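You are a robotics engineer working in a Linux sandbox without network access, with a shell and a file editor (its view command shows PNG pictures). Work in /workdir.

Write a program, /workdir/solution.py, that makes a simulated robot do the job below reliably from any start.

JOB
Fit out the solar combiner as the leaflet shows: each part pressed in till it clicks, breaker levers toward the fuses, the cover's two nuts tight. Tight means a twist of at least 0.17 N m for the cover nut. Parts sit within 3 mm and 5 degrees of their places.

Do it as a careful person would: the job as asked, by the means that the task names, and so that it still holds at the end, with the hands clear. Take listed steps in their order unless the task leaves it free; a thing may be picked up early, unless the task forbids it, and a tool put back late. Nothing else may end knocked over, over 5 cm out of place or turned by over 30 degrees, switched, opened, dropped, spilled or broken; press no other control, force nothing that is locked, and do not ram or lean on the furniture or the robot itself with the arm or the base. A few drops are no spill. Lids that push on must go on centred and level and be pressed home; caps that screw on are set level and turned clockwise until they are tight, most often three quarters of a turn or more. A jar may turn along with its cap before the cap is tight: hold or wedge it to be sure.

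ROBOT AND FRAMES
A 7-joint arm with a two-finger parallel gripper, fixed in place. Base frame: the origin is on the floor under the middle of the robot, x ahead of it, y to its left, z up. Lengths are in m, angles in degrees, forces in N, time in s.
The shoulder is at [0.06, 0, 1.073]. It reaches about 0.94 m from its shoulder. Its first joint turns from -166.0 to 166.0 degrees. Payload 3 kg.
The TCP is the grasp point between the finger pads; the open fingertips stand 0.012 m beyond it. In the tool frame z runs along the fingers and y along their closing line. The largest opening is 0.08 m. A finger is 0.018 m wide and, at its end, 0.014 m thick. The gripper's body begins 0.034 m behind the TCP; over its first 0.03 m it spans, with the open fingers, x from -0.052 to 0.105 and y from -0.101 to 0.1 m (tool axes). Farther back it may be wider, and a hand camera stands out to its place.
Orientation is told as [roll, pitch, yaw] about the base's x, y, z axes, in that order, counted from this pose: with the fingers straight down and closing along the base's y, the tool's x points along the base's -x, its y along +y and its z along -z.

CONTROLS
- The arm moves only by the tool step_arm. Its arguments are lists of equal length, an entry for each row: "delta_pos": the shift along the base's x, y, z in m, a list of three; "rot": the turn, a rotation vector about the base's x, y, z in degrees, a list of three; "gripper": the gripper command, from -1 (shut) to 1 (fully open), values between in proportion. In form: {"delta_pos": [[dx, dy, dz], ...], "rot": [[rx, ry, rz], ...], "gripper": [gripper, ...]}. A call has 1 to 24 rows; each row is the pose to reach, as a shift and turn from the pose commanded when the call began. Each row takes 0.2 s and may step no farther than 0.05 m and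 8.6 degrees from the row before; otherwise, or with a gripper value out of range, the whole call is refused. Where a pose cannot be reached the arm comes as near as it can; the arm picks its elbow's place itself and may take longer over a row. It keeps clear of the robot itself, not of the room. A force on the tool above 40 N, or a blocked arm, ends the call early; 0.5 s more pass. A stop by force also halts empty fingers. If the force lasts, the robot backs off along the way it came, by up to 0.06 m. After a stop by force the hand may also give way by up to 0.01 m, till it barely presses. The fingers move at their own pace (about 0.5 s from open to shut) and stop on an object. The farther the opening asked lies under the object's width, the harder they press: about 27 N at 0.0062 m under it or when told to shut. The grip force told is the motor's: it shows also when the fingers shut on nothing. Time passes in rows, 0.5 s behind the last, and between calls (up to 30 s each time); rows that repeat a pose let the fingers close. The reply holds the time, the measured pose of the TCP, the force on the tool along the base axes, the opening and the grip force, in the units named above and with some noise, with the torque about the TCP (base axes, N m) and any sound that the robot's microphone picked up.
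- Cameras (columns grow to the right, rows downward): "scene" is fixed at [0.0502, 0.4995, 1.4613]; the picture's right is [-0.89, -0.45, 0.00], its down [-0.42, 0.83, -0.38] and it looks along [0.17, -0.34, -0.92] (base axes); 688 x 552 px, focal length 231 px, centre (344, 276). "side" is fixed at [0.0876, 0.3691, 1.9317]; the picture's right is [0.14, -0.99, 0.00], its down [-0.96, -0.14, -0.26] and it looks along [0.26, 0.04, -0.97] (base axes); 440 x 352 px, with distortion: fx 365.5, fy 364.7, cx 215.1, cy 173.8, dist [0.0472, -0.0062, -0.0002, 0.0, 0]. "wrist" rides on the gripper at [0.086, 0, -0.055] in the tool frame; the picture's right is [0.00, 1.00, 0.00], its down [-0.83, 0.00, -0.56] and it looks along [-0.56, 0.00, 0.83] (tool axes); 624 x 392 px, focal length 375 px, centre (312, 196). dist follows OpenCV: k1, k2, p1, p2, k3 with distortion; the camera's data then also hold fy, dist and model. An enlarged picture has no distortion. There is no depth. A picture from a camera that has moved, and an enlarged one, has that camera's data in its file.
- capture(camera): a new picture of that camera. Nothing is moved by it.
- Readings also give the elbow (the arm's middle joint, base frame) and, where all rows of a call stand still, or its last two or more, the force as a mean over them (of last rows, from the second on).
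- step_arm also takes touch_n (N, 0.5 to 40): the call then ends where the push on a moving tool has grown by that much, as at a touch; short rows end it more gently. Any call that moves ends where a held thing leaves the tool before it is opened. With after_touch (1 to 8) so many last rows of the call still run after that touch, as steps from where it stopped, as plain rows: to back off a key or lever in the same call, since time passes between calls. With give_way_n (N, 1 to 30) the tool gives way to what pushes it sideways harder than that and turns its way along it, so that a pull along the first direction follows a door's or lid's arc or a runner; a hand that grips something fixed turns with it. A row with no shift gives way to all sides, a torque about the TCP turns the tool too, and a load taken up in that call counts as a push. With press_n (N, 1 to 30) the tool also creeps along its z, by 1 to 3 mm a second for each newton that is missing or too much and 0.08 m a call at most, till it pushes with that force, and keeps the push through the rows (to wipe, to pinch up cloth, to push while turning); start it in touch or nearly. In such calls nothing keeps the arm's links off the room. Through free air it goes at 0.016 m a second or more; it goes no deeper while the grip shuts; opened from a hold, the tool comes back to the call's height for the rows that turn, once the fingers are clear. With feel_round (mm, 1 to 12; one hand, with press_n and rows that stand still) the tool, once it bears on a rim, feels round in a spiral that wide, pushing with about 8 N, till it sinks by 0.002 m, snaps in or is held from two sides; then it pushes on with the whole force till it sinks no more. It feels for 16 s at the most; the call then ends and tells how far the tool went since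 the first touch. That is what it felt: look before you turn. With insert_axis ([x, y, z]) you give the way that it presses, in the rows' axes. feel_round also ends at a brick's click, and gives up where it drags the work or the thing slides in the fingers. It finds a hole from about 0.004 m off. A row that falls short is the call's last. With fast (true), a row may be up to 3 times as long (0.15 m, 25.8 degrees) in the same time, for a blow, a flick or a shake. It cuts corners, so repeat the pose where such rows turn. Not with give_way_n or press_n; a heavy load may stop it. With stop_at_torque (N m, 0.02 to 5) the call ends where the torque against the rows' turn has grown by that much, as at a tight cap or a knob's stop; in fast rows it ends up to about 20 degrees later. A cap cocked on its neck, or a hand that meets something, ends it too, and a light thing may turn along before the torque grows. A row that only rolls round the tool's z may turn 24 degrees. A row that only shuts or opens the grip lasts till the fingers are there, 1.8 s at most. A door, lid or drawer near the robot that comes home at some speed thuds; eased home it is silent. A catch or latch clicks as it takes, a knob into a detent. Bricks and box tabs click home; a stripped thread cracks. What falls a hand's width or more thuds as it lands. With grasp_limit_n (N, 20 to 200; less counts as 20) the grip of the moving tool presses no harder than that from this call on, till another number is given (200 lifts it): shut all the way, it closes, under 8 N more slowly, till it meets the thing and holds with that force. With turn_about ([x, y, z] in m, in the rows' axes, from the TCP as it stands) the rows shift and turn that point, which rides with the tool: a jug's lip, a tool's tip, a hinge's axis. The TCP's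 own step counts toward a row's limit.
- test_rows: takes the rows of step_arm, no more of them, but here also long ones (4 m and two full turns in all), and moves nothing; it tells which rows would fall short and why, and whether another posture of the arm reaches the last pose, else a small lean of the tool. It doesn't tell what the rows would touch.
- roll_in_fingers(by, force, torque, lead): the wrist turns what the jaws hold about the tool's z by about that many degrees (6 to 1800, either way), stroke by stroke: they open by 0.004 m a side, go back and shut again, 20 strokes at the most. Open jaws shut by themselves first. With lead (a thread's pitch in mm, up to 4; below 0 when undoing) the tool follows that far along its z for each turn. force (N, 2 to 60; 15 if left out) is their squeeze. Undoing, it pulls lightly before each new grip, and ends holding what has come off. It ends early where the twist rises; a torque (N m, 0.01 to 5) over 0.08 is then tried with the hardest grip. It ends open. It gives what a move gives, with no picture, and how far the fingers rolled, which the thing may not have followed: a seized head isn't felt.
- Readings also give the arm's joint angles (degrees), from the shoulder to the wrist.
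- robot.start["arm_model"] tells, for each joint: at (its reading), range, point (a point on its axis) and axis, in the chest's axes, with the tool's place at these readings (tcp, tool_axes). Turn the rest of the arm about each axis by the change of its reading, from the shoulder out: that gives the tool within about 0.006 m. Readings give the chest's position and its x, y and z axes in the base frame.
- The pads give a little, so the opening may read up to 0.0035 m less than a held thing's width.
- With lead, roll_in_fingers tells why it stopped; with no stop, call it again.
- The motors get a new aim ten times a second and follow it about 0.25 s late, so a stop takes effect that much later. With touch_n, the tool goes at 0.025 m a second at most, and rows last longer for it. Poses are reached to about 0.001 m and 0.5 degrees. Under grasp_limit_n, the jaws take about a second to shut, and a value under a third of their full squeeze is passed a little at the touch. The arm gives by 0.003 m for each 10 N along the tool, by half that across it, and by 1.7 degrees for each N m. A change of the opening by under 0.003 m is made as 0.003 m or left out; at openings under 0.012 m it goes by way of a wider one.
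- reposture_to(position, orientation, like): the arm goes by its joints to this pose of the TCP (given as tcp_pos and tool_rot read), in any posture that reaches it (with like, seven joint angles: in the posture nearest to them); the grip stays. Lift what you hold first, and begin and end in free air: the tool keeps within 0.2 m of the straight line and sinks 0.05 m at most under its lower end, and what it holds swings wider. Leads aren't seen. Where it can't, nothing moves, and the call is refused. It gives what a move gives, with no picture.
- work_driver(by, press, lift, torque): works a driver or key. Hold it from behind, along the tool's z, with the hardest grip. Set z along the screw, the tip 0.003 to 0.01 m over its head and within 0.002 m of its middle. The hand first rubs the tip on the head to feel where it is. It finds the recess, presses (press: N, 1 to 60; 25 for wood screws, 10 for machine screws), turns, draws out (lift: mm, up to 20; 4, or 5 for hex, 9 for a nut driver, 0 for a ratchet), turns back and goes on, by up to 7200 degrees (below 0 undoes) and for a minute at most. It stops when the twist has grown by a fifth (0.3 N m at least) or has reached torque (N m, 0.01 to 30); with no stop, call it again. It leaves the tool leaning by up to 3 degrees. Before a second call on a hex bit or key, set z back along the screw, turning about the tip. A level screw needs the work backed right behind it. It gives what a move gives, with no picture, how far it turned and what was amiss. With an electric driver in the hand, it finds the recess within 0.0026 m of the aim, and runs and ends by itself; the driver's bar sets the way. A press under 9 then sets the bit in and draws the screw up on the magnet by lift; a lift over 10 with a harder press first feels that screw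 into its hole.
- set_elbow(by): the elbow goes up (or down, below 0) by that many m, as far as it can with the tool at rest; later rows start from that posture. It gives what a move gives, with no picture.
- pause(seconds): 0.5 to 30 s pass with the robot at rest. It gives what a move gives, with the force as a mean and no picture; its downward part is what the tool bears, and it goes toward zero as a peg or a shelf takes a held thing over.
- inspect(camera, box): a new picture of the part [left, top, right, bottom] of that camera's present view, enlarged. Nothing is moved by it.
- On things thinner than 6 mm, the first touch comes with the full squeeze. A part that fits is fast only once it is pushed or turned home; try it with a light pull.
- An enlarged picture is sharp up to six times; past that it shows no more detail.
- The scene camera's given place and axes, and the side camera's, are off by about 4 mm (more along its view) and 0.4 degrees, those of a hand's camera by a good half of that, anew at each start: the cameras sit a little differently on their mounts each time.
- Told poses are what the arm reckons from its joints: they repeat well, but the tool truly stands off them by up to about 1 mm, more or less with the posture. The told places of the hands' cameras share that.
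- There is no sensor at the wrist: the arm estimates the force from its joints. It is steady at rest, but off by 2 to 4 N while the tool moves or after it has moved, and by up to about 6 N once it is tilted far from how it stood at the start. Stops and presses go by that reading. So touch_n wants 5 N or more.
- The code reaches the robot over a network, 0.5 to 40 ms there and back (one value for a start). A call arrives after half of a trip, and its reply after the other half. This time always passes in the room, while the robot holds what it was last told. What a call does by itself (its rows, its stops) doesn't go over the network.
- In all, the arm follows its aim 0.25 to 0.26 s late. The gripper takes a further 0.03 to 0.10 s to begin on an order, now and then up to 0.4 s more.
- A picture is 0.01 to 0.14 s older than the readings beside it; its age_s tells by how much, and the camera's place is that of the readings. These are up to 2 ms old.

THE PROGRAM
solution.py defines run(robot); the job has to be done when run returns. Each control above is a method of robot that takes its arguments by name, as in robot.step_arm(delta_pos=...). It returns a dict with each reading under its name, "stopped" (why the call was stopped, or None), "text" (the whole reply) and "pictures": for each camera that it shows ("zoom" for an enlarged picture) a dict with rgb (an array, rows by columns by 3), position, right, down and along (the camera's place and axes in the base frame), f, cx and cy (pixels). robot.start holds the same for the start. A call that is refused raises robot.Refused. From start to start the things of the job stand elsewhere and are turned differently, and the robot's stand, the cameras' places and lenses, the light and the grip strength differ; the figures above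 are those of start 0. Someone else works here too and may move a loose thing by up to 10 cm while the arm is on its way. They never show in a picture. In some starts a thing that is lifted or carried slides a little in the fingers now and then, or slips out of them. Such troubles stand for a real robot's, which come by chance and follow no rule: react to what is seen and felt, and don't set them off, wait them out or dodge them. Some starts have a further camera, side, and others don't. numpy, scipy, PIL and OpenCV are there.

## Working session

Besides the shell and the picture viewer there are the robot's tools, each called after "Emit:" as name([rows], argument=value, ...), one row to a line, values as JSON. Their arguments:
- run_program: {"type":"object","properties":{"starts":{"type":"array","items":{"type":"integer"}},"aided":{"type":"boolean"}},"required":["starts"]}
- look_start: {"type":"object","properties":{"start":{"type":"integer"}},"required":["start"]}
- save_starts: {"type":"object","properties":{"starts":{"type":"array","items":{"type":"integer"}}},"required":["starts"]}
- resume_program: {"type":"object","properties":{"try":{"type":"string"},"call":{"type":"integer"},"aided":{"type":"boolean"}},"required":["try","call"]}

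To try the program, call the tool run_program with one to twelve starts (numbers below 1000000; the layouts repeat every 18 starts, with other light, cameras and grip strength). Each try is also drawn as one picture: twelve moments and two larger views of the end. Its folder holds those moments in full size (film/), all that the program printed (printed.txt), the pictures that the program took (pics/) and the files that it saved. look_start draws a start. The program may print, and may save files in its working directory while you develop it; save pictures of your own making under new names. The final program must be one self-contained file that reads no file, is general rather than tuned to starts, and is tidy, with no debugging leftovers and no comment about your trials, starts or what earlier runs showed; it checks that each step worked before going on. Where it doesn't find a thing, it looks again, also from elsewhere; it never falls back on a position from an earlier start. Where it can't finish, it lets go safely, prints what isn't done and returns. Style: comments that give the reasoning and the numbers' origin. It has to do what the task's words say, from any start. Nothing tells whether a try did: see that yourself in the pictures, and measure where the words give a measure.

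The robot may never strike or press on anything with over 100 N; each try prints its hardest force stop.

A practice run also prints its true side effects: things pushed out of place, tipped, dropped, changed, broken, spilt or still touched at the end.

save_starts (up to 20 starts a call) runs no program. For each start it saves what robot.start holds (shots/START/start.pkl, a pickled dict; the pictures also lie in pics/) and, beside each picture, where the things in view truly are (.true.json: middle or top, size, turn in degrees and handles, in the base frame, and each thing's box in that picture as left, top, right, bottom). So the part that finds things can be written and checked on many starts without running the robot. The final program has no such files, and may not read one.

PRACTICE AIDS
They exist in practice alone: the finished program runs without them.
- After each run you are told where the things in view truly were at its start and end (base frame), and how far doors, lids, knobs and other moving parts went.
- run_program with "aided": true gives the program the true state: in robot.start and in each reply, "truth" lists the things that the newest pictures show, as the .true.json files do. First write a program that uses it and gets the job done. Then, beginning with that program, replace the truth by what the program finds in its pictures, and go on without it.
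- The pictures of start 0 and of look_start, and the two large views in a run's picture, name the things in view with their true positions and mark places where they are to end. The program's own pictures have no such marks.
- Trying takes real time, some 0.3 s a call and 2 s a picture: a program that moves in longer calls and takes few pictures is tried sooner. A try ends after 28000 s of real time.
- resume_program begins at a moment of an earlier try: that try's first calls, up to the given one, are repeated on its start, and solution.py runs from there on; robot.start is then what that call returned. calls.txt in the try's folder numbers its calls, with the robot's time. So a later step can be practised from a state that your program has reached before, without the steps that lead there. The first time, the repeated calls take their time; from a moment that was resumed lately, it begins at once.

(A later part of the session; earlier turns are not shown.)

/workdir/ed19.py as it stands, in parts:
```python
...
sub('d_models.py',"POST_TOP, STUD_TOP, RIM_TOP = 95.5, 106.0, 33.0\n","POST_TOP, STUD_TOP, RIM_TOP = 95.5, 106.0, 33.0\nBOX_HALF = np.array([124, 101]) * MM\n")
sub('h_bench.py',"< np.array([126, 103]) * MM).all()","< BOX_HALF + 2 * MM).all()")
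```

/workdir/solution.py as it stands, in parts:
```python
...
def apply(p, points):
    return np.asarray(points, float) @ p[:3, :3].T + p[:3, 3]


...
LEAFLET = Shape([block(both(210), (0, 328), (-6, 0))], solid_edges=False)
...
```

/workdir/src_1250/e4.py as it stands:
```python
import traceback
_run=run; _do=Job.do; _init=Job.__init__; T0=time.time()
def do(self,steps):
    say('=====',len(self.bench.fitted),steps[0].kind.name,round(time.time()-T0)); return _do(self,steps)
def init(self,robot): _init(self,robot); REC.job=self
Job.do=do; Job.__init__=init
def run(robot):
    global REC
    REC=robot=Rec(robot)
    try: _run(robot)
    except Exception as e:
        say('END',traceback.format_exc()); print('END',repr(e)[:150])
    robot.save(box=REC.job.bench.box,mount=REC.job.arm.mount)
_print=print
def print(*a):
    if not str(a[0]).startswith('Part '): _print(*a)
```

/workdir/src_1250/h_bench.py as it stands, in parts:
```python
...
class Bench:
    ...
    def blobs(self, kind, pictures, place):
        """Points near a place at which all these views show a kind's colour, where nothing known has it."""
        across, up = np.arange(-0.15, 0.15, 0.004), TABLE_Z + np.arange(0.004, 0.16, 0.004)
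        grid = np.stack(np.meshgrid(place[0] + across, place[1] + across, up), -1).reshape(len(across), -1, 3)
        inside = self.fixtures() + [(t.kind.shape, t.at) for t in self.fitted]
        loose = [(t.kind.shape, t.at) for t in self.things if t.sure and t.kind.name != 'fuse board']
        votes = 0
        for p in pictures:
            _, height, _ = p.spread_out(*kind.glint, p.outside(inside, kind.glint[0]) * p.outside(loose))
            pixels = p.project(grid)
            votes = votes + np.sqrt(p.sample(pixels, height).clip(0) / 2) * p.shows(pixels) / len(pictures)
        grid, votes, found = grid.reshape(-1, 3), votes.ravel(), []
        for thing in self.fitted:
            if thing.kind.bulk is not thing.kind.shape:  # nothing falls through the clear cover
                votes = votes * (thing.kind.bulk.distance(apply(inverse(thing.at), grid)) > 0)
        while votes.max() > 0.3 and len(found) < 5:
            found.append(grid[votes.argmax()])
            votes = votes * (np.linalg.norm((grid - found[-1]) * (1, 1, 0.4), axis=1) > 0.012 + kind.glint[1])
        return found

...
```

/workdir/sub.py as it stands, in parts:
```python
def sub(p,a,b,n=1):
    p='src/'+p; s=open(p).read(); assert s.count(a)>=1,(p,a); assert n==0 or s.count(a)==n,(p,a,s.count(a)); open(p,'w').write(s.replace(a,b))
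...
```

```bash
cd /workdir && cat src/d_models.py
```

```text
# ---------------------------------------------------------------- the kit
# All sizes were measured in calibrated close-up pictures.
# The box's frame: origin on the bench under its middle, x toward the breakers, y to the rear.

FLOOR = 16.3  # the floor of the pockets, which is also the level of the colour marks
POCKET_Y, CLIP_Y = 40.0, -52.0
PLUG_POCKETS = (('red plug', -67.0), ('green plug', -45.5), ('red plug', -24.0))
BREAKER_POCKETS = (24.0, 45.5, 67.0)
FUSE_CLIPS = (('blue fuse', -48.0), ('yellow fuse', -16.0), ('yellow fuse', 16.0), ('blue fuse', 48.0))
POSTS = (-103.0, 103.0)
POST_TOP, STUD_TOP, RIM_TOP = 95.5, 106.0, 33.0
BOX_HALF = np.array([124, 101]) * MM


def both(half):
    return -half, half


def _box():
    marks = [(x, CLIP_Y, 12.2, 24.2, kind.split()[0]) for kind, x in FUSE_CLIPS]
    marks += [(x, 8, 16.2, 10.2, kind.split()[0]) for kind, x in PLUG_POCKETS]
    pockets = [x for _, x in PLUG_POCKETS] + list(BREAKER_POCKETS)
    marks += [(x, POCKET_Y + dy, 6.2, 8.2, 'copper') for x in pockets for dy in both(13)]
    prints = [patch((x - w / 2, x + w / 2), (y - d / 2, y + d / 2), FLOOR, colour) for x, y, w, d, colour in marks]
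    solids = [block(both(124), span, (0, RIM_TOP)) for span in ((-101, -93), (93, 101))]
    solids += [block(span, both(101), (0, RIM_TOP)) for span in ((-124, -116), (116, 124))]
    solids += [block(both(136), both(12), (0, 5)), block(both(60), (-113, -100), (0, 24))]  # fixing tabs, cable glands
    solids += [round_bar(16, (0, POST_TOP), centre=(x, 0)) for x in POSTS]
    solids += [round_bar(6, (POST_TOP, STUD_TOP), centre=(x, 0)) for x in POSTS]
    for centre, half in ((-45.5, 23), (45.5, 39.5)):  # the pockets' walls
        y, z = (POCKET_Y - half - 1.5, POCKET_Y + half + 1.5), (0, FLOOR + 11)
        solids += [block((x - 1.5, x + 1.5), y, z) for x in centre + 21.5 * np.arange(-1.5, 2)]
        solids += [block((centre - 33, centre + 33), (e - 1, e + 1), z) for e in (POCKET_Y - half, POCKET_Y + half)]
    for side in both(1):  # the clips' leaves and end stops
        y = sorted(CLIP_Y + side * np.array([15, 26]))
        solids += [block((x + dx - 1.5, x + dx + 1.5), y, (FLOOR, FLOOR + 19), 'copper')
                   for _, x in FUSE_CLIPS for dx in both(8.5)]
        solids += [block(both(56), sorted(CLIP_Y + side * np.array([26.5, 29])), (FLOOR, FLOOR + 17), 'copper')]
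    solids += [block(both(82), (-3, 83), (0, FLOOR - 0.5)), block(both(64), (-82, -22), (0, FLOOR - 0.5))]
    solids += [block(both(116), both(93), (0, 6))]
    return Shape(solids, prints, solid_edges=False)


BOX = _box()


class Kind:
    """A sort of loose thing. All its measures are given in mm.

    sign: the colour that gives it away, about how wide that patch is and where its middle lies.
    rests: the ways it can lie, likeliest first, each with the turn about the vertical after which it looks the same.
    holds: the line along which the fingers close, the width there and where the pads' middle goes; best first.
    top: where the shut fingers can push it down, and the line along which they then lie side by side.
    bulk: the room that it takes up, where that is more than what shows in pictures.
    glint: a sign for use inside the box, where its own would not stand out.
    """

    def __init__(self, name, shape, sign, rests, holds=(), top=None, bulk=None, glint=None):
        self.name, self.shape, self.bulk = name, shape, bulk or shape
        self.sign, self.sign_at = (sign[0], sign[1] * MM), np.array(sign[2]) * MM
        colour, width, point = glint or sign
        self.glint, self.glint_at = (colour, width * MM), np.array(point) * MM
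        self.rests, self.round = rests, rests[0][1] == 0
        self.holds = [(np.array(line), width * MM, np.array(point) * MM) for line, width, point in holds]
        self.top = top and (np.array(top[0]) * MM, top[1])
        self.view_height = max(0.03, self.bulk.radius / 2)  # about where its colour is after a fall

    def tumbles(self):
        """Ways it may lie after a fall, like `rests`: first the usual ones, then slanting ones, then all others."""
        downs = [v for v in itertools.product((-1, -0.4, 0, 0.4, 1), repeat=3) if np.abs(v).max() == 1]
        downs = np.array(downs) / np.linalg.norm(downs, axis=1)[:, None]
        off = np.max([downs @ rest[2, :3] for rest, _ in self.rests], axis=0)
        tilts = [(pose(axes=Rotation.align_vectors([UP], [v])[0].as_matrix()), 360) for v in downs]
        return [self.rests] + [[tilt for tilt, near in zip(tilts, off) if low < near <= high]
                               for low, high in ((0.8, 0.99), (-0.1, 0.8))]

    def resting(self, rest, position, yaw):
        """The pose in which it lies with its middle above `position`."""
        at = turn('z', yaw) @ rest
        middle = apply(at, self.shape.middle)
        return pose(np.asarray(position) - (middle[0], middle[1], apply(at, self.bulk.corners)[:, 2].min())) @ at

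    def levelled(self, at, floor):
        """The pose next to `at` in which one of its axes is vertical and it stands on the floor."""
        axis = at[:3, np.abs(at[2, :3]).argmax()]
        rest = twist(np.r_[0, 0, 0, np.cross(axis * np.sign(axis[2]), UP)]) @ pose(axes=at[:3, :3])
        return self.resting(rest, (*apply(at, self.shape.middle)[:2], floor), 0)

    def squared(self, at):
        """The same without a change in height, and only if it is nearly level; small tilts are errors of the fit."""
        if self.round and abs(at[2, 2]) < 0.99:  # any side of a nut may count as its back, any of a fuse as its top
            at = at @ turn('z', heading(-at[2]) - 90)
        if self.name.endswith('fuse'):
            at = at @ turn('y', heading(at[2, [2, 0]]))
        level = self.levelled(at, 0)
        level = raised(level, (apply(at, self.shape.middle) - apply(level, self.shape.middle))[2])
        return level if apart(level, at)[1] < 6 else at

    def unspun(self, at, before):
        """A round thing's turn about its own axis does not show, so it is kept as it was."""
        return at @ turn('z', -heading((inverse(before) @ at)[:2, 0])) if self.round else at


X, Y, Z = np.eye(3)
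UPRIGHT, UPSIDE_DOWN = np.eye(4), turn('y', 180)
ON_LEFT, ON_RIGHT, ON_BACK = turn('y', -90), turn('y', 90), turn('x', -90)


def _plug(colour):
    shape = Shape([block(both(9), both(22.5), (0, 54), colour, (1.4, 1.0))])
    rests = [(ON_LEFT, 180), (UPRIGHT, 180), (ON_BACK, 180)]
    holds = [(Y, 45, (0, 0, z)) for z in (43, 27, 11)] + [(Z, 54, (0, y, 27)) for y in (0, -12, 12)]
    holds += [(X, 18, (0, y, z)) for y, z in ((0, 43), (-12, 27), (12, 27), (0, 11))]
    holds += [(Y, 45, (0, 0, z)) for z in (50, 4)]  # by its very end, at the end of the arm's reach
    return Kind(colour + ' plug', shape, (colour, 22, (0, 0, 27)), rests, holds, ((0, 0, 54), Y))


def _fuse(colour):
    solids = [round_bar(14, both(16), colour, axis='y')]
    solids += [round_bar(14.1, span, 'plain', axis='y') for span in ((-25.4, -16), (16, 25.4))]
    holds = [(X, 14, (0, y, 3)) for y in (0, -14, 14, -25, 25)] + [(Y, 51, (x, 0, 3)) for x in (0, -6, 6)]
    return Kind(colour + ' fuse', Shape(solids), (colour, 7, (0, 0, 0)), [(UPRIGHT, 180)], holds, ((0, 0, 7), X))


def _breaker():  # the lever is on its -y side, the hole for the comb on its +y side
    solids = [block(both(9), both(39), (0, 44.5), 'pale', (1.8, 0)), block(both(9), both(22.5), (44.5, 67), 'pale'),
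              block(both(5.8), (-16.3, -7.2), (67, 74), 'blue', (0, 0.6))]
    rests = [(UPRIGHT, 360), (ON_LEFT, 360), (ON_RIGHT, 360)]
    holds = [(Y, 45, (0, 0, 58)), (Y, 45, (0, 0, 63)), (X, 18, (0, 0, 57)), (Z, 67, (0, 9, 33))]
    holds += [(Z, 44.5, (0, y, 22)) for y in both(33)]
    shape = Shape(solids, [disc(6.5, 0, 31, 44.5)])
    return Kind('breaker', shape, ('blue', 7, (0, -12, 71)), rests, holds, ((0, 9, 67), Y))


def _comb():
    solids = [block(both(28.8), both(6), (10, 23.3), 'dark'), block(both(9.75), both(5.9), (23.3, 43), 'dark')]
    solids += [round_bar(4, (0.5, 10), centre=(x, 0)) for x in (-21.5, 0, 21.5)]
    stripes = [patch(both(27.5), y, (11.5, 15.9), 'copper', (0, np.sign(y), 0)) for y in both(6)]
    holds = [(X, 19.5, (0, 0, z)) for z in (41, 35)] + [(X, 58, (0, 0, 17)), (Z, 43, (0, 0, 21.5)), (Y, 12, (0, 0, 33))]
    shape = Shape(solids, stripes, 2.0)
    return Kind('comb bar', shape, ('dark', 12, (0, 0, 25)), [(ON_BACK, 360), (UPRIGHT, 180)], holds, ((0, 0, 43), X),
                glint=('copper', 5, (0, 0, 14)))


def _nut():
    shape = Shape([round_bar(14.7, (0, 9.3), 'dark'), round_bar(21.8, (9.3, 23.8), 'dark')], spacing=1.6)
    holds = [(turn('z', angle)[:3, 0], 22, (0, 0, 17)) for angle in range(0, 180, 30)] + [(Z, 24, (0, 0, 12))]
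    return Kind('cover nut', shape, ('dark', 12, (0, 0, 15)), [(UPRIGHT, 0), (UPSIDE_DOWN, 0), (ON_BACK, 360)], holds)


def _guard():
    solids = [block(both(68.8), both(33), (0, GUARD_TOP), 'orange'), GUARD_GRIP]
    rests = [(UPRIGHT, 180), (UPSIDE_DOWN, 180), (ON_BACK, 360), (ON_LEFT, 360)]
    holds = [(X, 49, (0, 0, 44)), (X, 49, (0, 0, 48)), (Y, 10, (0, 0, 44))]
    holds += [(Y, 66, (x, 0, z)) for end, z in ((50, 25), (58, 10), (58, 24)) for x in both(end)]
    return Kind('fuse guard', Shape(solids, spacing=4), ('orange', 60, (0, 0, 30)), rests, holds, ((0, 0, 52), X))


def _cover():  # only its handle shows well
    handle = block(both(49.8), both(15), (74, 94.5))
    shape = Shape([handle], [patch(both(45), both(14.5), 94.5, 'yellow')], 3)
    bulk = Shape([handle, block(both(124), both(101), (0, COVER_TOP))], solid_edges=False)
    return Kind('clear cover', shape, ('yellow', 36, (0, 0, 94.5)), [(UPRIGHT, 180)], [(Y, 30, (0, 0, 86))], bulk=bulk)


def _board():  # two tall ribs at one end; those between the fuses are low
    ribs = [block((x - 4, x + 4), both(29), (BOARD_TOP, 19)) for x in (76, 90)]
    shape = Shape([block(both(110), both(32), (0, BOARD_TOP), 'wood')], spacing=4)
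    bulk = Shape([block(both(110), both(32), (0, 11))] + ribs, solid_edges=False)
    return Kind('fuse board', shape, ('wood', 90, (50, 0, BOARD_TOP)), [(UPRIGHT, 360)], bulk=bulk)


BOARD_TOP, GUARD_TOP, COVER_TOP = 8.0, 33.4, 75.0
GUARD_GRIP = block(both(24.5), both(5), (GUARD_TOP, 51.8), 'orange')
GUARD_HANDLE = Shape([GUARD_GRIP], spacing=2)
KINDS = {kind.name: kind for kind in (_guard(), _cover(), _board(), _plug('red'), _plug('green'),
                                      _fuse('blue'), _fuse('yellow'), _breaker(), _nut(), _comb())}

# The leaflet leans back from its lower edge; in its frame y runs up the sheet and z stands out of it.
LEAFLET = Shape([block(both(210), (0, 328), (-6, 0))], solid_edges=False)
LEAFLET_LEAN = turn('x', 54)


class Step:
    """One part and its place in the box (mm).

    entry: how far above its seat it first meets the box. spins: the turns at which it fits.
    inside: the height above its seat under which it is known to have gone in. push: the force (N) to put it in with.
    short: how far above its seat the fingers must let go, to push it home from above afterwards.
    lean: how far the hand may lean meanwhile.
    """

    def __init__(self, name, place, entry, inside, push=26, spins=(0, 180), short=0.0, lean=25):
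        self.kind, self.push, self.lean = KINDS[name], push, lean
        self.entry, self.inside, self.short = entry * MM, inside * MM, short * MM
        self.seats = [pose(np.array(place) * MM) @ turn('z', spin) for spin in spins]


# The arm creeps outward under a push, so the breakers, which fit closely, are aimed 0.4 mm short of the middle.
STEPS = ([Step(name, (x, POCKET_Y, FLOOR), 12, 5) for name, x in PLUG_POCKETS]
         + [Step('breaker', (x, POCKET_Y - 0.4, FLOOR - 0.3), 12, 5, spins=(0,)) for x in BREAKER_POCKETS]
         + [Step('comb bar', (BREAKER_POCKETS[1], POCKET_Y + 31, FLOOR + 34.2), 10, 7.5, push=8, short=5.5, lean=46)]
         + [Step(name, (x, CLIP_Y, FLOOR + 10.3), 16, 4) for name, x in FUSE_CLIPS]
         + [Step('fuse guard', (0, CLIP_Y, 5.7), 30, 4), Step('clear cover', (0, 0, 26.4), 9, 3, push=15)]
         + [Step('cover nut', (x, 0, 101), 10, 12, push=7, spins=range(0, 360, 30), lean=2) for x in POSTS])
```

```bash
cd /workdir && cat src/i_plan.py
```

```text
# ---------------------------------------------------------------- planning

# Leans of the hand at a pick. Close to the bench, the block beside the fingers allows 55 degrees one way and the
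# camera 35 the other way; 40 mm higher up it is 70 and 45. A lean at the pick and the opposite one at the
# set-down make the quarter turn that stands a lying part up.
LEANS = (0, -10, 10, -20, 20, -30, 30, -35, -40, 40, 50, 55, 60, 70)
SET_DOWN_LEANS = (-46, 72)
HOVER = 0.075  # far enough off for the camera to have the part in the middle of its picture
ROOM = 4 * MM  # least clearance of the hand; the fingers' places are known better, and need 1 mm
TRAVEL_ROOM = 0.018  # rows are 0.04 m apart, so nothing fits unnoticed between two of them


class Grasp:
    """grip: the part's pose in the tool frame. before: the same before the closing jaws have turned it square.

    widths: the part's between the pads, when it is square and before that.
    opening: that of the fingers on their way to it. way: the direction, in the tool frame, from which they come.
    """

    def __init__(self, grip, before, widths, opening, way, cost):
        self.grip, self.before, self.opening, self.way, self.cost = grip, before, opening, way, cost
        self.width, self.across = widths
        self.taken = grip  # the pose that measurements start from, so that their errors do not add up
        self.slid = False

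    def tool(self, at):
        return at @ inverse(self.grip)


def lean_of(tool):
    return float(np.degrees(np.arctan2(tool[2, 0], -tool[2, 2])))


def tool_across(point, line):
    """The pose with the pads' middle at a point, closing along a line, and as upright as that allows."""
    down = line * line[2] - UP
    down /= np.linalg.norm(down)
    return pose(point, np.c_[np.cross(line, down), line, down])


def above_bench(tool, tips, others, point):
    """Draws a grasp back until the hand clears the bench and these other shapes.

    A flat thing is thus held above the point aimed at. Returns None unless the pads reach 4 mm past it.
    """
    back = -tool_across(point, tool[:3, 1])[:3, 2]
    while ((point - apply(tool, [(x, 0, FINGERTIP) for x in both(9 * MM)])) @ back).max() > 4 * MM:
        rooms = [lowest(tips, tool), lowest(BODY, tool) - MM] + [gap(tips, tool, *other) for other in others]
        lack = 1.3 * MM - min(rooms)
        if lack < 0:
            return tool
        tool = pose(max(lack, 0.1 * MM) * back) @ tool
    return None


class Planner:
    """Chooses grasps, resting places on the way, viewpoints and paths."""

    def __init__(self, chain, bench):
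        self.chain, self.bench = chain, bench
        # The robot's own column, which the hand must not lean into.
        self.column = (Shape([round_bar(260, (0, 1250))], solid_edges=False), shift(*chain.shoulder[:2]))
        self.ground = [apply(bench.box, corner)[:2] for corner in BOX.corners]  # points known to be on the bench
        self.barred = []  # poses of the hand at which a grasp or a push has failed
        self.pushed = []  # where a thing lay and which way it was pushed; if it is still there, that did not help

    def obstacles(self, besides=None):
        return self.bench.obstacles(besides) + [self.column]

    def is_barred(self, tool):
        return any(np.less(apart(tool, other), (6 * MM, 13)).all() for other in self.barred)

    def inland(self, points):
        """How far points lie inside the stretch between things that are known to be on the bench."""
        for thing in [t for t in self.bench.things if t.sure]:
            share = 0.8 * (thing.kind.bulk.radius > 0.1)  # a small thing may jut over the edge after a fall
            self.ground += list((thing.middle + share * (apply(thing.at, thing.kind.bulk.corners) - thing.middle))[:, :2])
        hull = ConvexHull(self.ground)
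        self.ground = list(hull.points[hull.vertices])
        return -(np.asarray(points)[:, :2] @ hull.equations[:, :2].T + hull.equations[:, 2]).max(1)

    @staticmethod
    def room(tool, opening, obstacles, enough=-1.0):
        """The hand's clearance from these obstacles. Gives up once it is less than `enough`."""
        least = 1.0
        for shape, spare in ((fingers(opening), ROOM - MM), (BODY, 0.0)):
            for other in obstacles:
                least = min(least, gap(shape, tool, *other) + spare)
                if least < enough:
                    return least
        return least

    def strain(self, tool, obstacles):
        """How near the arm is to the ends of its travel (0 to 1); None if it cannot hold this pose."""
        joints = self.chain.solve(tool)
        if joints is None:
            return None
        _, points, _ = self.chain.forward(joints)
        forearm = np.linspace(points[5], points[3], 8)  # a link about 0.06 m in radius
        if forearm[:, 2].min() < TABLE_Z + 0.08 or any(shape.distance(apply(inverse(at), forearm)).min() < 0.068
                                                      for shape, at in obstacles if shape is not self.column[0]):
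            return None
        spare = np.minimum(joints - self.chain.low, self.chain.high - joints)
        # A wrist that is bent back with the forearm rolled may turn over on its way through straight.
        bent_back = ramp(joints[5], 15, -5) * (1 + 2 * ramp(abs(joints[4]), 30, 70))
        return float(ramp(spare[4:].min(), 30, 5) + bent_back + 3.5 * ramp(joints[3] - STRAIGHT_ELBOW, 30, 9))

    def rate(self, tools, width, margins, obstacles):
        """Cost and opening for passing through these poses with the fingers as open as fits; None if none does."""
        for margin in margins:
            opening, room = min(OPEN, width + 2 * margin * MM), 1.0
            for tool in tools:
                room = min(room, self.room(tool, opening, obstacles, ROOM))
                if room < ROOM:
                    break
            else:
                strains = [self.strain(tool, obstacles) for tool in (tools[0], tools[-1])]
                if None in strains:
                    return None
                return max(strains) + ramp(room, 15 * MM, ROOM) + (1 - margin / margins[0]), opening
        return None

    def grasps(self, kind, lying, obstacles, goal, leans=SET_DOWN_LEANS, tight=False):
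        """The ten best ways to take a thing, best first.

        Only those count that leave the hand's lean within `leans` once the thing lies like `goal`.
        tight: also those with little room, and with the hand turned from square, as far things may need.
        """
        obstacles = self.bench.near(lying, obstacles, 0.45)
        beneath = [other for other in obstacles if gap(kind.bulk, lying, *other) < 2 * MM]
        skews = (0, -10, 10, -20, 20, -28, 28)[:(3 if kind.round else 7) if tight else 1]
        asides = (0, -4, 4) if tight and kind.round else (0,)  # mm off its middle, to keep off a wall beside it
        ways = sorted((abs(lean) / 25 + abs(skew) / 7 + abs(aside) / 3 + (0 if kind.round else rank / 4),
                       rank, skew, aside, side, lean) for rank, skew, aside, side, lean in itertools.product(
                          range(len(kind.holds)), skews, asides, both(1), range(-45, 71, 5) if tight else LEANS))
        found = []
        for cost, rank, skew, aside, side, lean in ways:
            line, width, point = kind.holds[rank]
            # What the 18 mm wide pads have to span:
            across = width / np.cos(np.radians(skew)) + 0.018 * abs(np.tan(np.radians(skew)))
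            if abs(lying[2, :3] @ line) > 0.7 or across > OPEN - 5 * MM:
                continue
            point, tips = apply(lying, point), fingers(width + 8 * MM)
            at = pose(point) @ turn('z', skew) @ pose(-point) @ lying
            tool = tool_across(point, side * at[:3, :3] @ line) @ shift(aside * MM)
            tool = tool @ turn('y', lean) @ shift(z=-PAD_MIDDLE)
            onward = goal @ inverse(at)
            then = onward @ tool
            if abs(then[2, 1]) > 0.3 or not leans[0] < lean_of(then) < leans[1] or self.chain.too_far(tool):
                continue
            tool = above_bench(tool, tips, beneath + [(kind.bulk, at)], point)
            if tool is not None and lowest(kind.bulk, goal) < MM:  # it is to be laid on the bench again
                then = above_bench(onward @ tool, tips, [], apply(onward, point))
                tool = None if then is None else inverse(onward) @ then
            if (tool is None or gap(BODY, tool, kind.bulk, lying) < ROOM
                    or self.room(tool, across + 5 * MM, obstacles, ROOM) < ROOM
                    or self.is_barred(tool)):
                continue
            for back in (1, 0, 9) if lean else (1,):  # from above, along the fingers, or between the two
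                way = tool[2, :3] - back * UP
                way /= np.linalg.norm(way)
                rated = self.rate([tool @ pose(by * way) for by in (0, 0.02, 0.045, HOVER)], across,
                                  (11, 7, 4, 2.5) if tight else (11, 7, 4), obstacles)
                if rated and all(gap(fingers(rated[1]), tool @ pose(by * MM * way), kind.bulk, lying) > 1.9 * MM
                                 for by in (4, 10, 16, 24)):  # a shoulder of the thing itself may be in the way
                    found.append(Grasp(inverse(tool) @ at, inverse(tool) @ lying, (width, across), rated[1], way,
                                       cost + rated[0]))
                    break
            if len(found) == 16:
                break
        return sorted(found, key=lambda grasp: grasp.cost)[:10]

    def effort(self, thing, more=(), at=None):
        """How awkward a thing is to take, with some more obstacles about or from another pose."""
        at = thing.kind.squared(thing.at if at is None else at)
        for tight in (False, True):
            grasps = self.grasps(thing.kind, at, self.obstacles(thing) + list(more), at, tight=tight)
            if grasps:
                return grasps[0].cost + 2 * tight
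        return np.inf

    def putting(self, grasp, goal, obstacles):
        """Cost and opening for letting go of the part at `goal`; None if the hand cannot."""
        tool = grasp.tool(goal)
        if lowest(BODY, tool) < 2 * MM or lowest(fingers(grasp.width), tool) < 0.5 * MM:
            return None
        if self.room(tool, grasp.width, obstacles, ROOM) < ROOM:
            return None
        rated = self.rate([raised(tool, by) for by in (0, 0.03, 0.07)], grasp.width, (5, 3, 1.6), obstacles)
        return rated and (rated[0] + abs(lean_of(tool)) / 25, rated[1])

    def free_spots(self, kind, near, obstacles, count=10):
        """Places to put a thing down: roomy, in easy reach, and well away from the bench's edge."""
        grid = np.array(list(itertools.product(range(*BENCH_X, 15), range(*BENCH_Y, 15), [5]))) * MM
        spots = apply(self.bench.box, grid)
        spots = spots[self.inland(spots) > 0.02]
        room = np.min([shape.distance(apply(inverse(at), spots)) for shape, at in obstacles], axis=0)
        width, length = np.sort(kind.bulk.high - kind.bulk.low)[1:]
        reach = np.linalg.norm(spots[:, :2] - self.chain.shoulder[:2], axis=1)
        cost = (7 * ramp(room - np.hypot(width, length) / 2, 0.09, -0.06) + 4 * np.linalg.norm(spots - near, axis=1)
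                + 3 * ramp(reach, 0.62, 0.80) + 3 * ramp(reach, 0.45, 0.30))
        chosen = []
        for k in np.argsort(cost):
            if room[k] > width / 2 and all(np.linalg.norm(spots[k] - other) > 0.07 for other in chosen):
                chosen.append(np.r_[spots[k, :2], TABLE_Z])
                if len(chosen) == count:
                    break
        return chosen

    @staticmethod
    def has_room(kind, at, obstacles):
        return all(gap(kind.bulk, at, *other) > 8 * MM for other in obstacles)

    def lay_down(self, kind, grasp, wish):
        """Where a held part can be put on the bench, as level as may be, and best the same way up as `wish`."""
        obstacles = self.obstacles()
        spots = self.free_spots(kind, wish[:3, 3], obstacles, 4)

        def cost(lean):
            at = tool_pose((0, 0, 0), 0, lean) @ grasp.grip
            level = kind.levelled(at, 0)
            return apart(at, level)[1] / 4 + 3 * (level[2, :3] @ wish[2, :3] < 0.7)

        for lean, spot in itertools.product(sorted(range(-45, 71, 3), key=cost), spots):
            options = []
            for yaw in range(0, 360, 30):
                goal = kind.resting(pose(axes=(tool_pose(spot, yaw, lean) @ grasp.grip)[:3, :3]), spot, 0)
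                goal = raised(goal, max(0.0, MM - lowest(fingers(grasp.width), grasp.tool(goal))))
                rated = self.putting(grasp, goal, self.bench.near(goal, obstacles, 0.45))
                options += [(rated[0], goal)] if rated and self.has_room(kind, goal, obstacles) else []
            if options:
                return min(options, key=lambda option: option[0])[1]
        raise Trouble(f'there is no room to put the {kind.name} down')

    def next_move(self, thing, step, avoiding=None):
        """How to take a thing and where to put it: in its seat if one move can do that, else on the bench,
        standing up or lying, so that the next move or the one after it can.

        avoiding: more obstacles for the later moves. The thing then goes to another place on the bench first.
        Returns the grasp, the goal and whether that is the seat; or None.
        """
        kind, now = thing.kind, self.obstacles(thing)
        later = now + list(avoiding or ())
        seats = [raised(self.bench.box @ seat, step.short) for seat in step.seats]
        start = kind.squared(thing.at)
        spots = self.free_spots(kind, apply(start, kind.shape.middle), later)
        ratings = {}

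        def best_move(at, grasps, goals):
            """The cheapest grasp and goal that go together, as (cost, grasp, goal), or None."""
            best = None
            for grasp, goal in itertools.product(grasps, goals):
                if best and grasp.cost >= best[0]:
                    break
                key = tuple(np.r_[grasp.grip, goal].round(4).flat)
                if key not in ratings:
                    ratings[key] = self.putting(grasp, goal, self.bench.near(goal, now, 0.45))
                swing = abs(self.chain.winding(grasp.tool(goal)) - self.chain.winding(grasp.tool(at)))
                cost = grasp.cost + ratings[key][0] + swing / 240 if ratings[key] else np.inf
                if cost < (best[0] if best else np.inf):
                    best = (cost, grasp, goal)
            return best

        def onward(at, stops, tight=False):
            """stops: the way it is to rest at each stop."""
            obstacles = now if at is start else later
            if not stops:
                return best_move(at, self.grasps(kind, at, obstacles, seats[0], both(step.lean), tight), seats)
            rested = kind.resting(stops[0], (0, 0, TABLE_Z), 0)
            grasps, options, tried = self.grasps(kind, at, obstacles, rested, tight=tight), [], 0
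            for spot in spots if grasps else ():
                goals = [kind.resting(stops[0], spot, yaw) for yaw in range(0, 360, 20)]
                moves = (best_move(at, grasps, [goal]) for goal in goals if self.has_room(kind, goal, later))
                for cost, grasp, goal in sorted(filter(None, moves), key=lambda move: move[0]):
                    remainder, tried = onward(kind.squared(kind.levelled(goal, TABLE_Z)), stops[1:]), tried + 1
                    if remainder:
                        options.append((cost + remainder[0], grasp, goal))
                    if len(options) == (6 if at is start else 1):
                        break
                if options or tried > 60:
                    break
            return min(options, key=lambda move: move[0], default=None)

        same = pose(axes=kind.levelled(start, 0)[:3, :3])
        routes = [(), (same,)][avoiding is not None:]
        if kind.name == 'comb bar':  # it stands too unsteadily on its pins
            routes += [(ON_BACK,)]
        elif kind.round and same[2, 2] < 0.9:  # too low for a full quarter turn; it tips the last 15 degrees by itself
            routes = [(turn('x', -15),), (same, turn('x', -15))]
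            if same[2, 2] < -0.9:
                routes = [(turn('x', -105) @ turn('z', spin), turn('x', -15)) for spin in range(0, 180, 30)]
        elif same[2, 2] < -0.9:
            routes = [(rest, UPRIGHT) for rest in (ON_LEFT, ON_RIGHT, ON_BACK)] + [(same, ON_LEFT, UPRIGHT)]
        elif same[2, 2] < 0.9:
            routes = [(UPRIGHT,), (same, UPRIGHT)]
        for tight, stops in itertools.product((False, True), routes):
            move = onward(start, stops, tight)
            if move:
                return move[1], move[2], not stops
        return None

    def pusher(self, thing, point, way, obstacles):
        """How shut fingers can move a point of a thing along `way`: from behind, or bearing on it from above.

        Returns the cost, their pose at the beginning and whether they bear on it; or None.
        """
        bulk, along, tips = thing.kind.bulk, way / np.linalg.norm(way), fingers(0)
        aside = np.cross(UP, along)
        aside *= np.ptp(bulk.corners @ (aside @ thing.at[:3, :3])) / 5
        ways = itertools.product((0, 1), (0, -1, 1), range(0, 360, 45), (0, -20, 20, -35, 35, 50))
        ways = sorted((2 * on_top + abs(lean) / 25 + spin % 90 / 45 + abs(off) / 2, on_top, off, spin, lean)
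                      for on_top, off, spin, lean in ways)
        for cost, on_top, off, spin, lean in ways:
            tool = tool_pose((0, 0, 0), heading(way) + spin, lean)
            tip = apply(tool, (-9 * MM * np.sign(lean), 0, FINGERTIP))
            tool = pose(point + off * aside - tip) @ tool
            while (clear := gap(tips, tool, bulk, thing.at)) < 2 * MM:
                tool = pose((2.5 * MM - clear) * (UP if on_top else -along)) @ tool
            stroke = [raised(tool, 0.04)] + [pose(share * way) @ tool for share in np.linspace(0, 1, 4)]
            if (all(self.room(p, 0, obstacles, ROOM) >= ROOM for p in stroke) and not self.is_barred(tool)
                    and gap(BODY, tool, bulk, thing.at) > 8 * MM and lowest(BODY, tool) > ROOM
                    and all(self.strain(p, obstacles) is not None for p in (tool, stroke[-1]))):
                return cost, tool, bool(on_top)
        return None

    def shove(self, thing):
        """A push after which a hemmed-in thing should be easier to take.

        Pushed in its middle or drawn by one end it slides, pushed across one end it swings round the other. Returns
        the hand's first pose, whether it bears on the thing, the hand's shift, and the thing as expected then; or None.
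        """
        kind, middle = thing.kind, thing.middle
        obstacles = self.bench.near(thing.at, self.obstacles(thing), 0.45)
        length = max((thing.at[:3, :3] * (kind.shape.high - kind.shape.low)).T, key=lambda side: np.hypot(*side[:2]))
        slides = [by * (self.bench.box @ turn('z', angle))[:3, 0]
                  for by in (0.02, 0.05, 0.09) for angle in range(0, 360, 30)]
        pushes = [(middle, middle, slide, 0) for slide in slides]
        for end in () if kind.round else (0.35 * length, -0.35 * length):
            pushes += [(middle + end, middle - end, np.zeros(3), angle) for angle in (-80, -50, 50, 80)]
            pushes += [(middle + end, middle, slide, 0) for slide in slides
                       if slide @ end > 0.6 * np.linalg.norm(slide) * np.linalg.norm(end)]
        # A funnel above the thing, which the hand needs to be free.
        funnel = [apply(turn('z', angle), (out, 0, up)) for out, up in ((0.03, 0.01), (0.04, 0.04), (0.08, 0.06))
                  for angle in range(0, 360, 30)]

        def overlap(at):  # raised a little, since it may ride over low ribs
            return -min(0, *(gap(kind.bulk, raised(at, 4 * MM), *other) for other in obstacles))

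        likely = []
        for point, pivot, slide, angle in pushes:
            moves = [pose(pivot + share * slide) @ turn('z', share * angle) @ pose(-pivot)
                     for share in (0.25, 0.5, 0.75, 1)]
            then, way = Thing(kind, moves[-1] @ thing.at, thing.score), apply(moves[-1], point) - point
            jam = max(overlap(move @ thing.at) for move in moves) - overlap(thing.at)
            was, will = self.inland([middle, then.middle])
            free = np.min([shape.distance(apply(inverse(at), then.middle + funnel)) for shape, at in obstacles], axis=0)
            if jam < 0.016 and will > min(was - 0.02, 0.02):
                cost = 400 * jam + 20 * np.linalg.norm(way) - 4 * ramp(free, 0, 0.02).mean()
                cost += 4 * sum(np.linalg.norm(middle - place) < 0.015 and abs(wrap(heading(way) - angle)) < 40
                                for place, angle in self.pushed)
                likely.append((cost, point, way, then))
        options = []
        for cost, point, way, then in sorted(likely, key=lambda option: option[0]):
            push = len(options) < 12 and self.pusher(thing, point, way, obstacles)
            if push:
                options.append((cost + push[0] / 2 + min(self.effort(thing, at=then.at), 10), *push[1:], way, then))
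        return min(options, key=lambda option: option[0])[1:] if options else None

    def viewpoint(self, target, distance, prefer):
        """A pose within reach from which the camera sees `target` from well above. prefer: rates the camera's place."""
        bearing, obstacles, options = heading(target - self.chain.shoulder), self.obstacles(), []
        for lean, swing in itertools.product((24, 12, 0, -12, -24), range(-90, 181, 30)):
            tool = Arm.viewpoint(target, bearing + swing, distance, lean)
            cost = abs(lean - 18) / 30 + abs(swing) / 150 - prefer((tool @ CAMERA)[:3, 3])
            options.append((cost, tool))
        for _, tool in sorted(options, key=lambda option: option[0]):
            if self.room(tool, OPEN, obstacles) > 0.02 and self.strain(tool, obstacles) is not None:
                return tool
        return None

    def path(self, start, goal, opening, load=None):
        """A swing round the shoulder that rises over what is in the way. load: (shape, grip).

        A load is carried no higher than need be. The empty hand keeps above the tallest loose thing,
        since it is also used to look for things whose places are not known.
        """
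        obstacles, chain = self.obstacles(), self.chain
        floor = 0.01 if load or np.linalg.norm((start - goal)[:2, 3]) < 0.06 else 0.09

        def free_height(tool):
            while tool[2, 3] < TABLE_Z + 0.42:
                shapes = [(BODY, tool), (fingers(opening), tool)] + ([(load[0], tool @ load[1])] if load else [])
                room = min(min(lowest(*own) - floor, *(gap(*own, *other) for other in obstacles)) for own in shapes)
                if room > TRAVEL_ROOM:
                    break
                tool = raised(tool, max(TRAVEL_ROOM - room, 6 * MM))
            return tool[2, 3]

        def route(*stops):
            """The rows by way of these poses, and whether the arm can follow them."""
            swing = [start] + [p for a, b in zip((start, *stops), (*stops, goal)) for p in chain.arc(a, b)]
            heights = np.pad([free_height(p) for p in swing], 1, mode='edge')
            heights = np.max([heights[:-2], heights[1:-1], heights[2:]], axis=0)
            heights = np.minimum(np.maximum.accumulate(heights), np.maximum.accumulate(heights[::-1])[::-1])
            corners = [start] + [at_height(p, z) for p, z in zip(swing, heights)] + [goal]
            rows = [p for a, b in zip(corners, corners[1:]) if not np.allclose(a, b, atol=1e-4)
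                    for p in Arm.line(a, b, 0.045, 8)]
            return rows + [goal], all(chain.solve(p, spare=2.0) is not None for p in corners[2:-2])

        routes = [route()]
        if load and any(self.bench.in_box(p[:3, 3]) for p in routes[0][0]):  # it may be better to go round
            for stops in self.detours(load[0], start @ load[1], goal @ load[1]):
                for share in (1, 0.5, 0):  # with less of a lean the hand reaches farther
                    tools = [stop @ inverse(load[1]) for stop in stops]
                    tools = [tool @ turn('y', (share - 1) * lean_of(tool)) for tool in tools]
                    strains = [self.strain(raised(tool, 0.03), obstacles) for tool in tools]
                    if None not in strains and max(strains) < 1:  # a detour is not worth a stretched arm
                        routes.append(route(*tools))
                        break
        possible = [rows for rows, within_reach in routes if within_reach]
        if possible:
            return min(possible, key=lambda rows: self.exposure(rows, *load)) if load else possible[0]
        # Where the arm cannot follow the direct way, it goes by way of an upright hand in easy reach.
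        direct = chain.arc(start, goal)
        middle = direct[len(direct) // 2]
        out = shift(*chain.shoulder[:2], middle[2, 3]) @ turn('z', chain.bearing(middle))
        for reach in (0.65, 0.55):
            rows, within_reach = route(tool_pose((out @ shift(reach))[:3, 3], tool_yaw(middle)))
            if within_reach:
                break
        return rows

    def exposure(self, rows, shape, grip):
        """A part should not be carried high, near the bench's edge, or over the box; least of all over its side bays,
        which are too narrow for the open fingers. Nor behind the fitted cover, where the hand cannot lean enough."""
        covered = any(thing.kind.name == 'clear cover' for thing in self.bench.fitted)
        loads = [p @ grip for p in rows]
        total = 0.0
        for at, inland in zip(loads, self.inland([apply(at, shape.middle) for at in loads])):
            spread = np.abs(apply(inverse(self.bench.box) @ at, shape.corners)[:, :2])
            over = ramp((spread - BOX_HALF).max(1).min(), 0.02, 0) * (1 + ramp(spread[:, 0].max(), 0.06, 0.08))
            behind = covered * ramp(apply(inverse(self.bench.box), at[:3, 3])[1], 0.04, 0.09)
            risk = (2 if covered else 5) * over + 6 * behind + 6 * ramp(inland, 0.02, -0.04)
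            total += (1 + risk) * (0.04 + lowest(shape, at))
        return total

    def detours(self, shape, start, goal):
        """Ways round the box for a part, each as the poses to pass. It crosses one of the walls abreast of the end
        of its way that lies inside; it comes to there directly, or round that wall's corner."""
        box = self.bench.box
        inner, outer = sorted((start, goal), key=lambda at: np.linalg.norm((at - box)[:2, 3]))
        corners, yonder = apply(inverse(box) @ inner, shape.corners), np.sign(apply(inverse(box), outer[:3, 3]))

        def beyond(k, side):
            return box[:3, k] * side * (BOX_HALF[k] + 0.025 - (side * corners[:, k]).min())

        for k, side in itertools.product((0, 1), both(1)):
            gate = pose(beyond(k, side)) @ inner
            corner = pose(beyond(1 - k, yonder[1 - k])) @ gate
            yield [gate]
            yield [gate, corner] if inner is start else [corner, gate]
```

```bash
cd /workdir && python3 - <<'E'
from sub import *
sub('h_bench.py',"""        loose = [(t.kind.shape, t.at) for t in self.things if t.sure and t.kind.name != 'fuse board']
        votes = 0
""","""        loose = [(t.kind.shape, t.at) for t in self.things if t.sure and t.kind.name != 'fuse board']
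        loose += [(LEAFLET, self.leaflet)]  # its print has all the colours
        if kind.glint[0] == 'copper':  # wood and orange pass for it
            loose += [(t.kind.bulk, t.at) for t in self.things if t.kind.name in ('fuse board', 'fuse guard')]
        votes = 0
""")
sub('i_plan.py',"""            self.ground += list((thing.middle + share * (apply(thing.at, thing.kind.bulk.corners) - thing.middle))[:, :2])
""","""            corners = apply(thing.at, thing.kind.bulk.corners)
            self.ground += list((thing.middle + share * (corners - thing.middle))[:, :2])
""")
E
./build.sh src/x_dev.py src/e4.py && python3 t59.py x | cut -c1-120; cp -r src src_1700; ./final.sh; awk 'length>120' solution.py
```

```text
046_start127 29 [-49, 4, 37] 0 [77, 41, 52, 83, 19]
046_start127 59 [-49, 4, 37] 0 [29, 66, 58, 23, 39]
047_start126 14 [-76, 114, 21] 124 [14, 24, 150, 25, 156]
047_start126 21 [-98, 130, 16] 110 [14, 18, 26, 46, 14]
047_start126 184 [-98, 130, 16] 110 [13, 29, 27, 37, 16]
047_start126 205 [-101, 135, 6] 90 [159, 145, 148, 134, 143]
047_start126 211 [-101, 135, 6] 90 [159, 199, 180, 192, 162]
047_start126 229 [337, -82, 6] 90 [20, 10, 26, 66, 69]
047_start126 241 [158, -22, 8] 94 [22, 16, 25, 45, 23]
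048_start131 40 [-112, 79, 39] 90 [12, 21, 26, 28, 25]
048_start131 46 [-112, 79, 39] 90 [11, 21, 25, 40, 40]
048_start131 70 [83, -75, 30] 41 [12, 81, 64, 21, 57]
048_start131 77 [82, -71, 29] 48 [71, 101, 73, 54, 13]
048_start131 91 [82, -82, 30] 41 [81, 109, 62, 15, 20]
048_start131 105 [83, -86, 31] 26 [85, 112, 66, 71, 143]
048_start131 129 [-87, -56, 15] 95 [10, 21, 24, 45, 72]
048_start131 135 [-87, -56, 15] 95 [24, 12, 104, 23, 56]
048_start131 142 [-89, -36, 12] 90 [12, 24, 24, 73, 52]
048_start131 148 [-89, -36, 12] 90 [8, 22, 23, 41, 41]
048_start131 212 [-94, -63, 12] 90 [22, 10, 27, 44, 82]
048_start131 218 [-94, -63, 12] 90 [18, 25, 7, 110, 78]
045_start127 8 [-17, 81, 31] 49 [21, 153, 16, 146, 20]
044_start127 77 [-17, 81, 31] 49 [23, 152, 152, 162, 31]
044_start127 80 [-17, 81, 31] 49 [121, 154, 117, 29, 10]
037_start104 71 [177, 92, 22] 134 [25, 30, 203, 226, 11]
037_start104 77 [177, 92, 22] 134 [27, 26, 18, 21, 27]
037_start104 96 [156, 96, 22] 134 [25, 26, 16, 51, 14]
037_start104 99 [156, 96, 22] 134 [10, 193, 169, 21, 26]
037_start104 111 [168, 119, 6] 90 [18, 14, 28, 43, 21]
2492 solution.py
0
```

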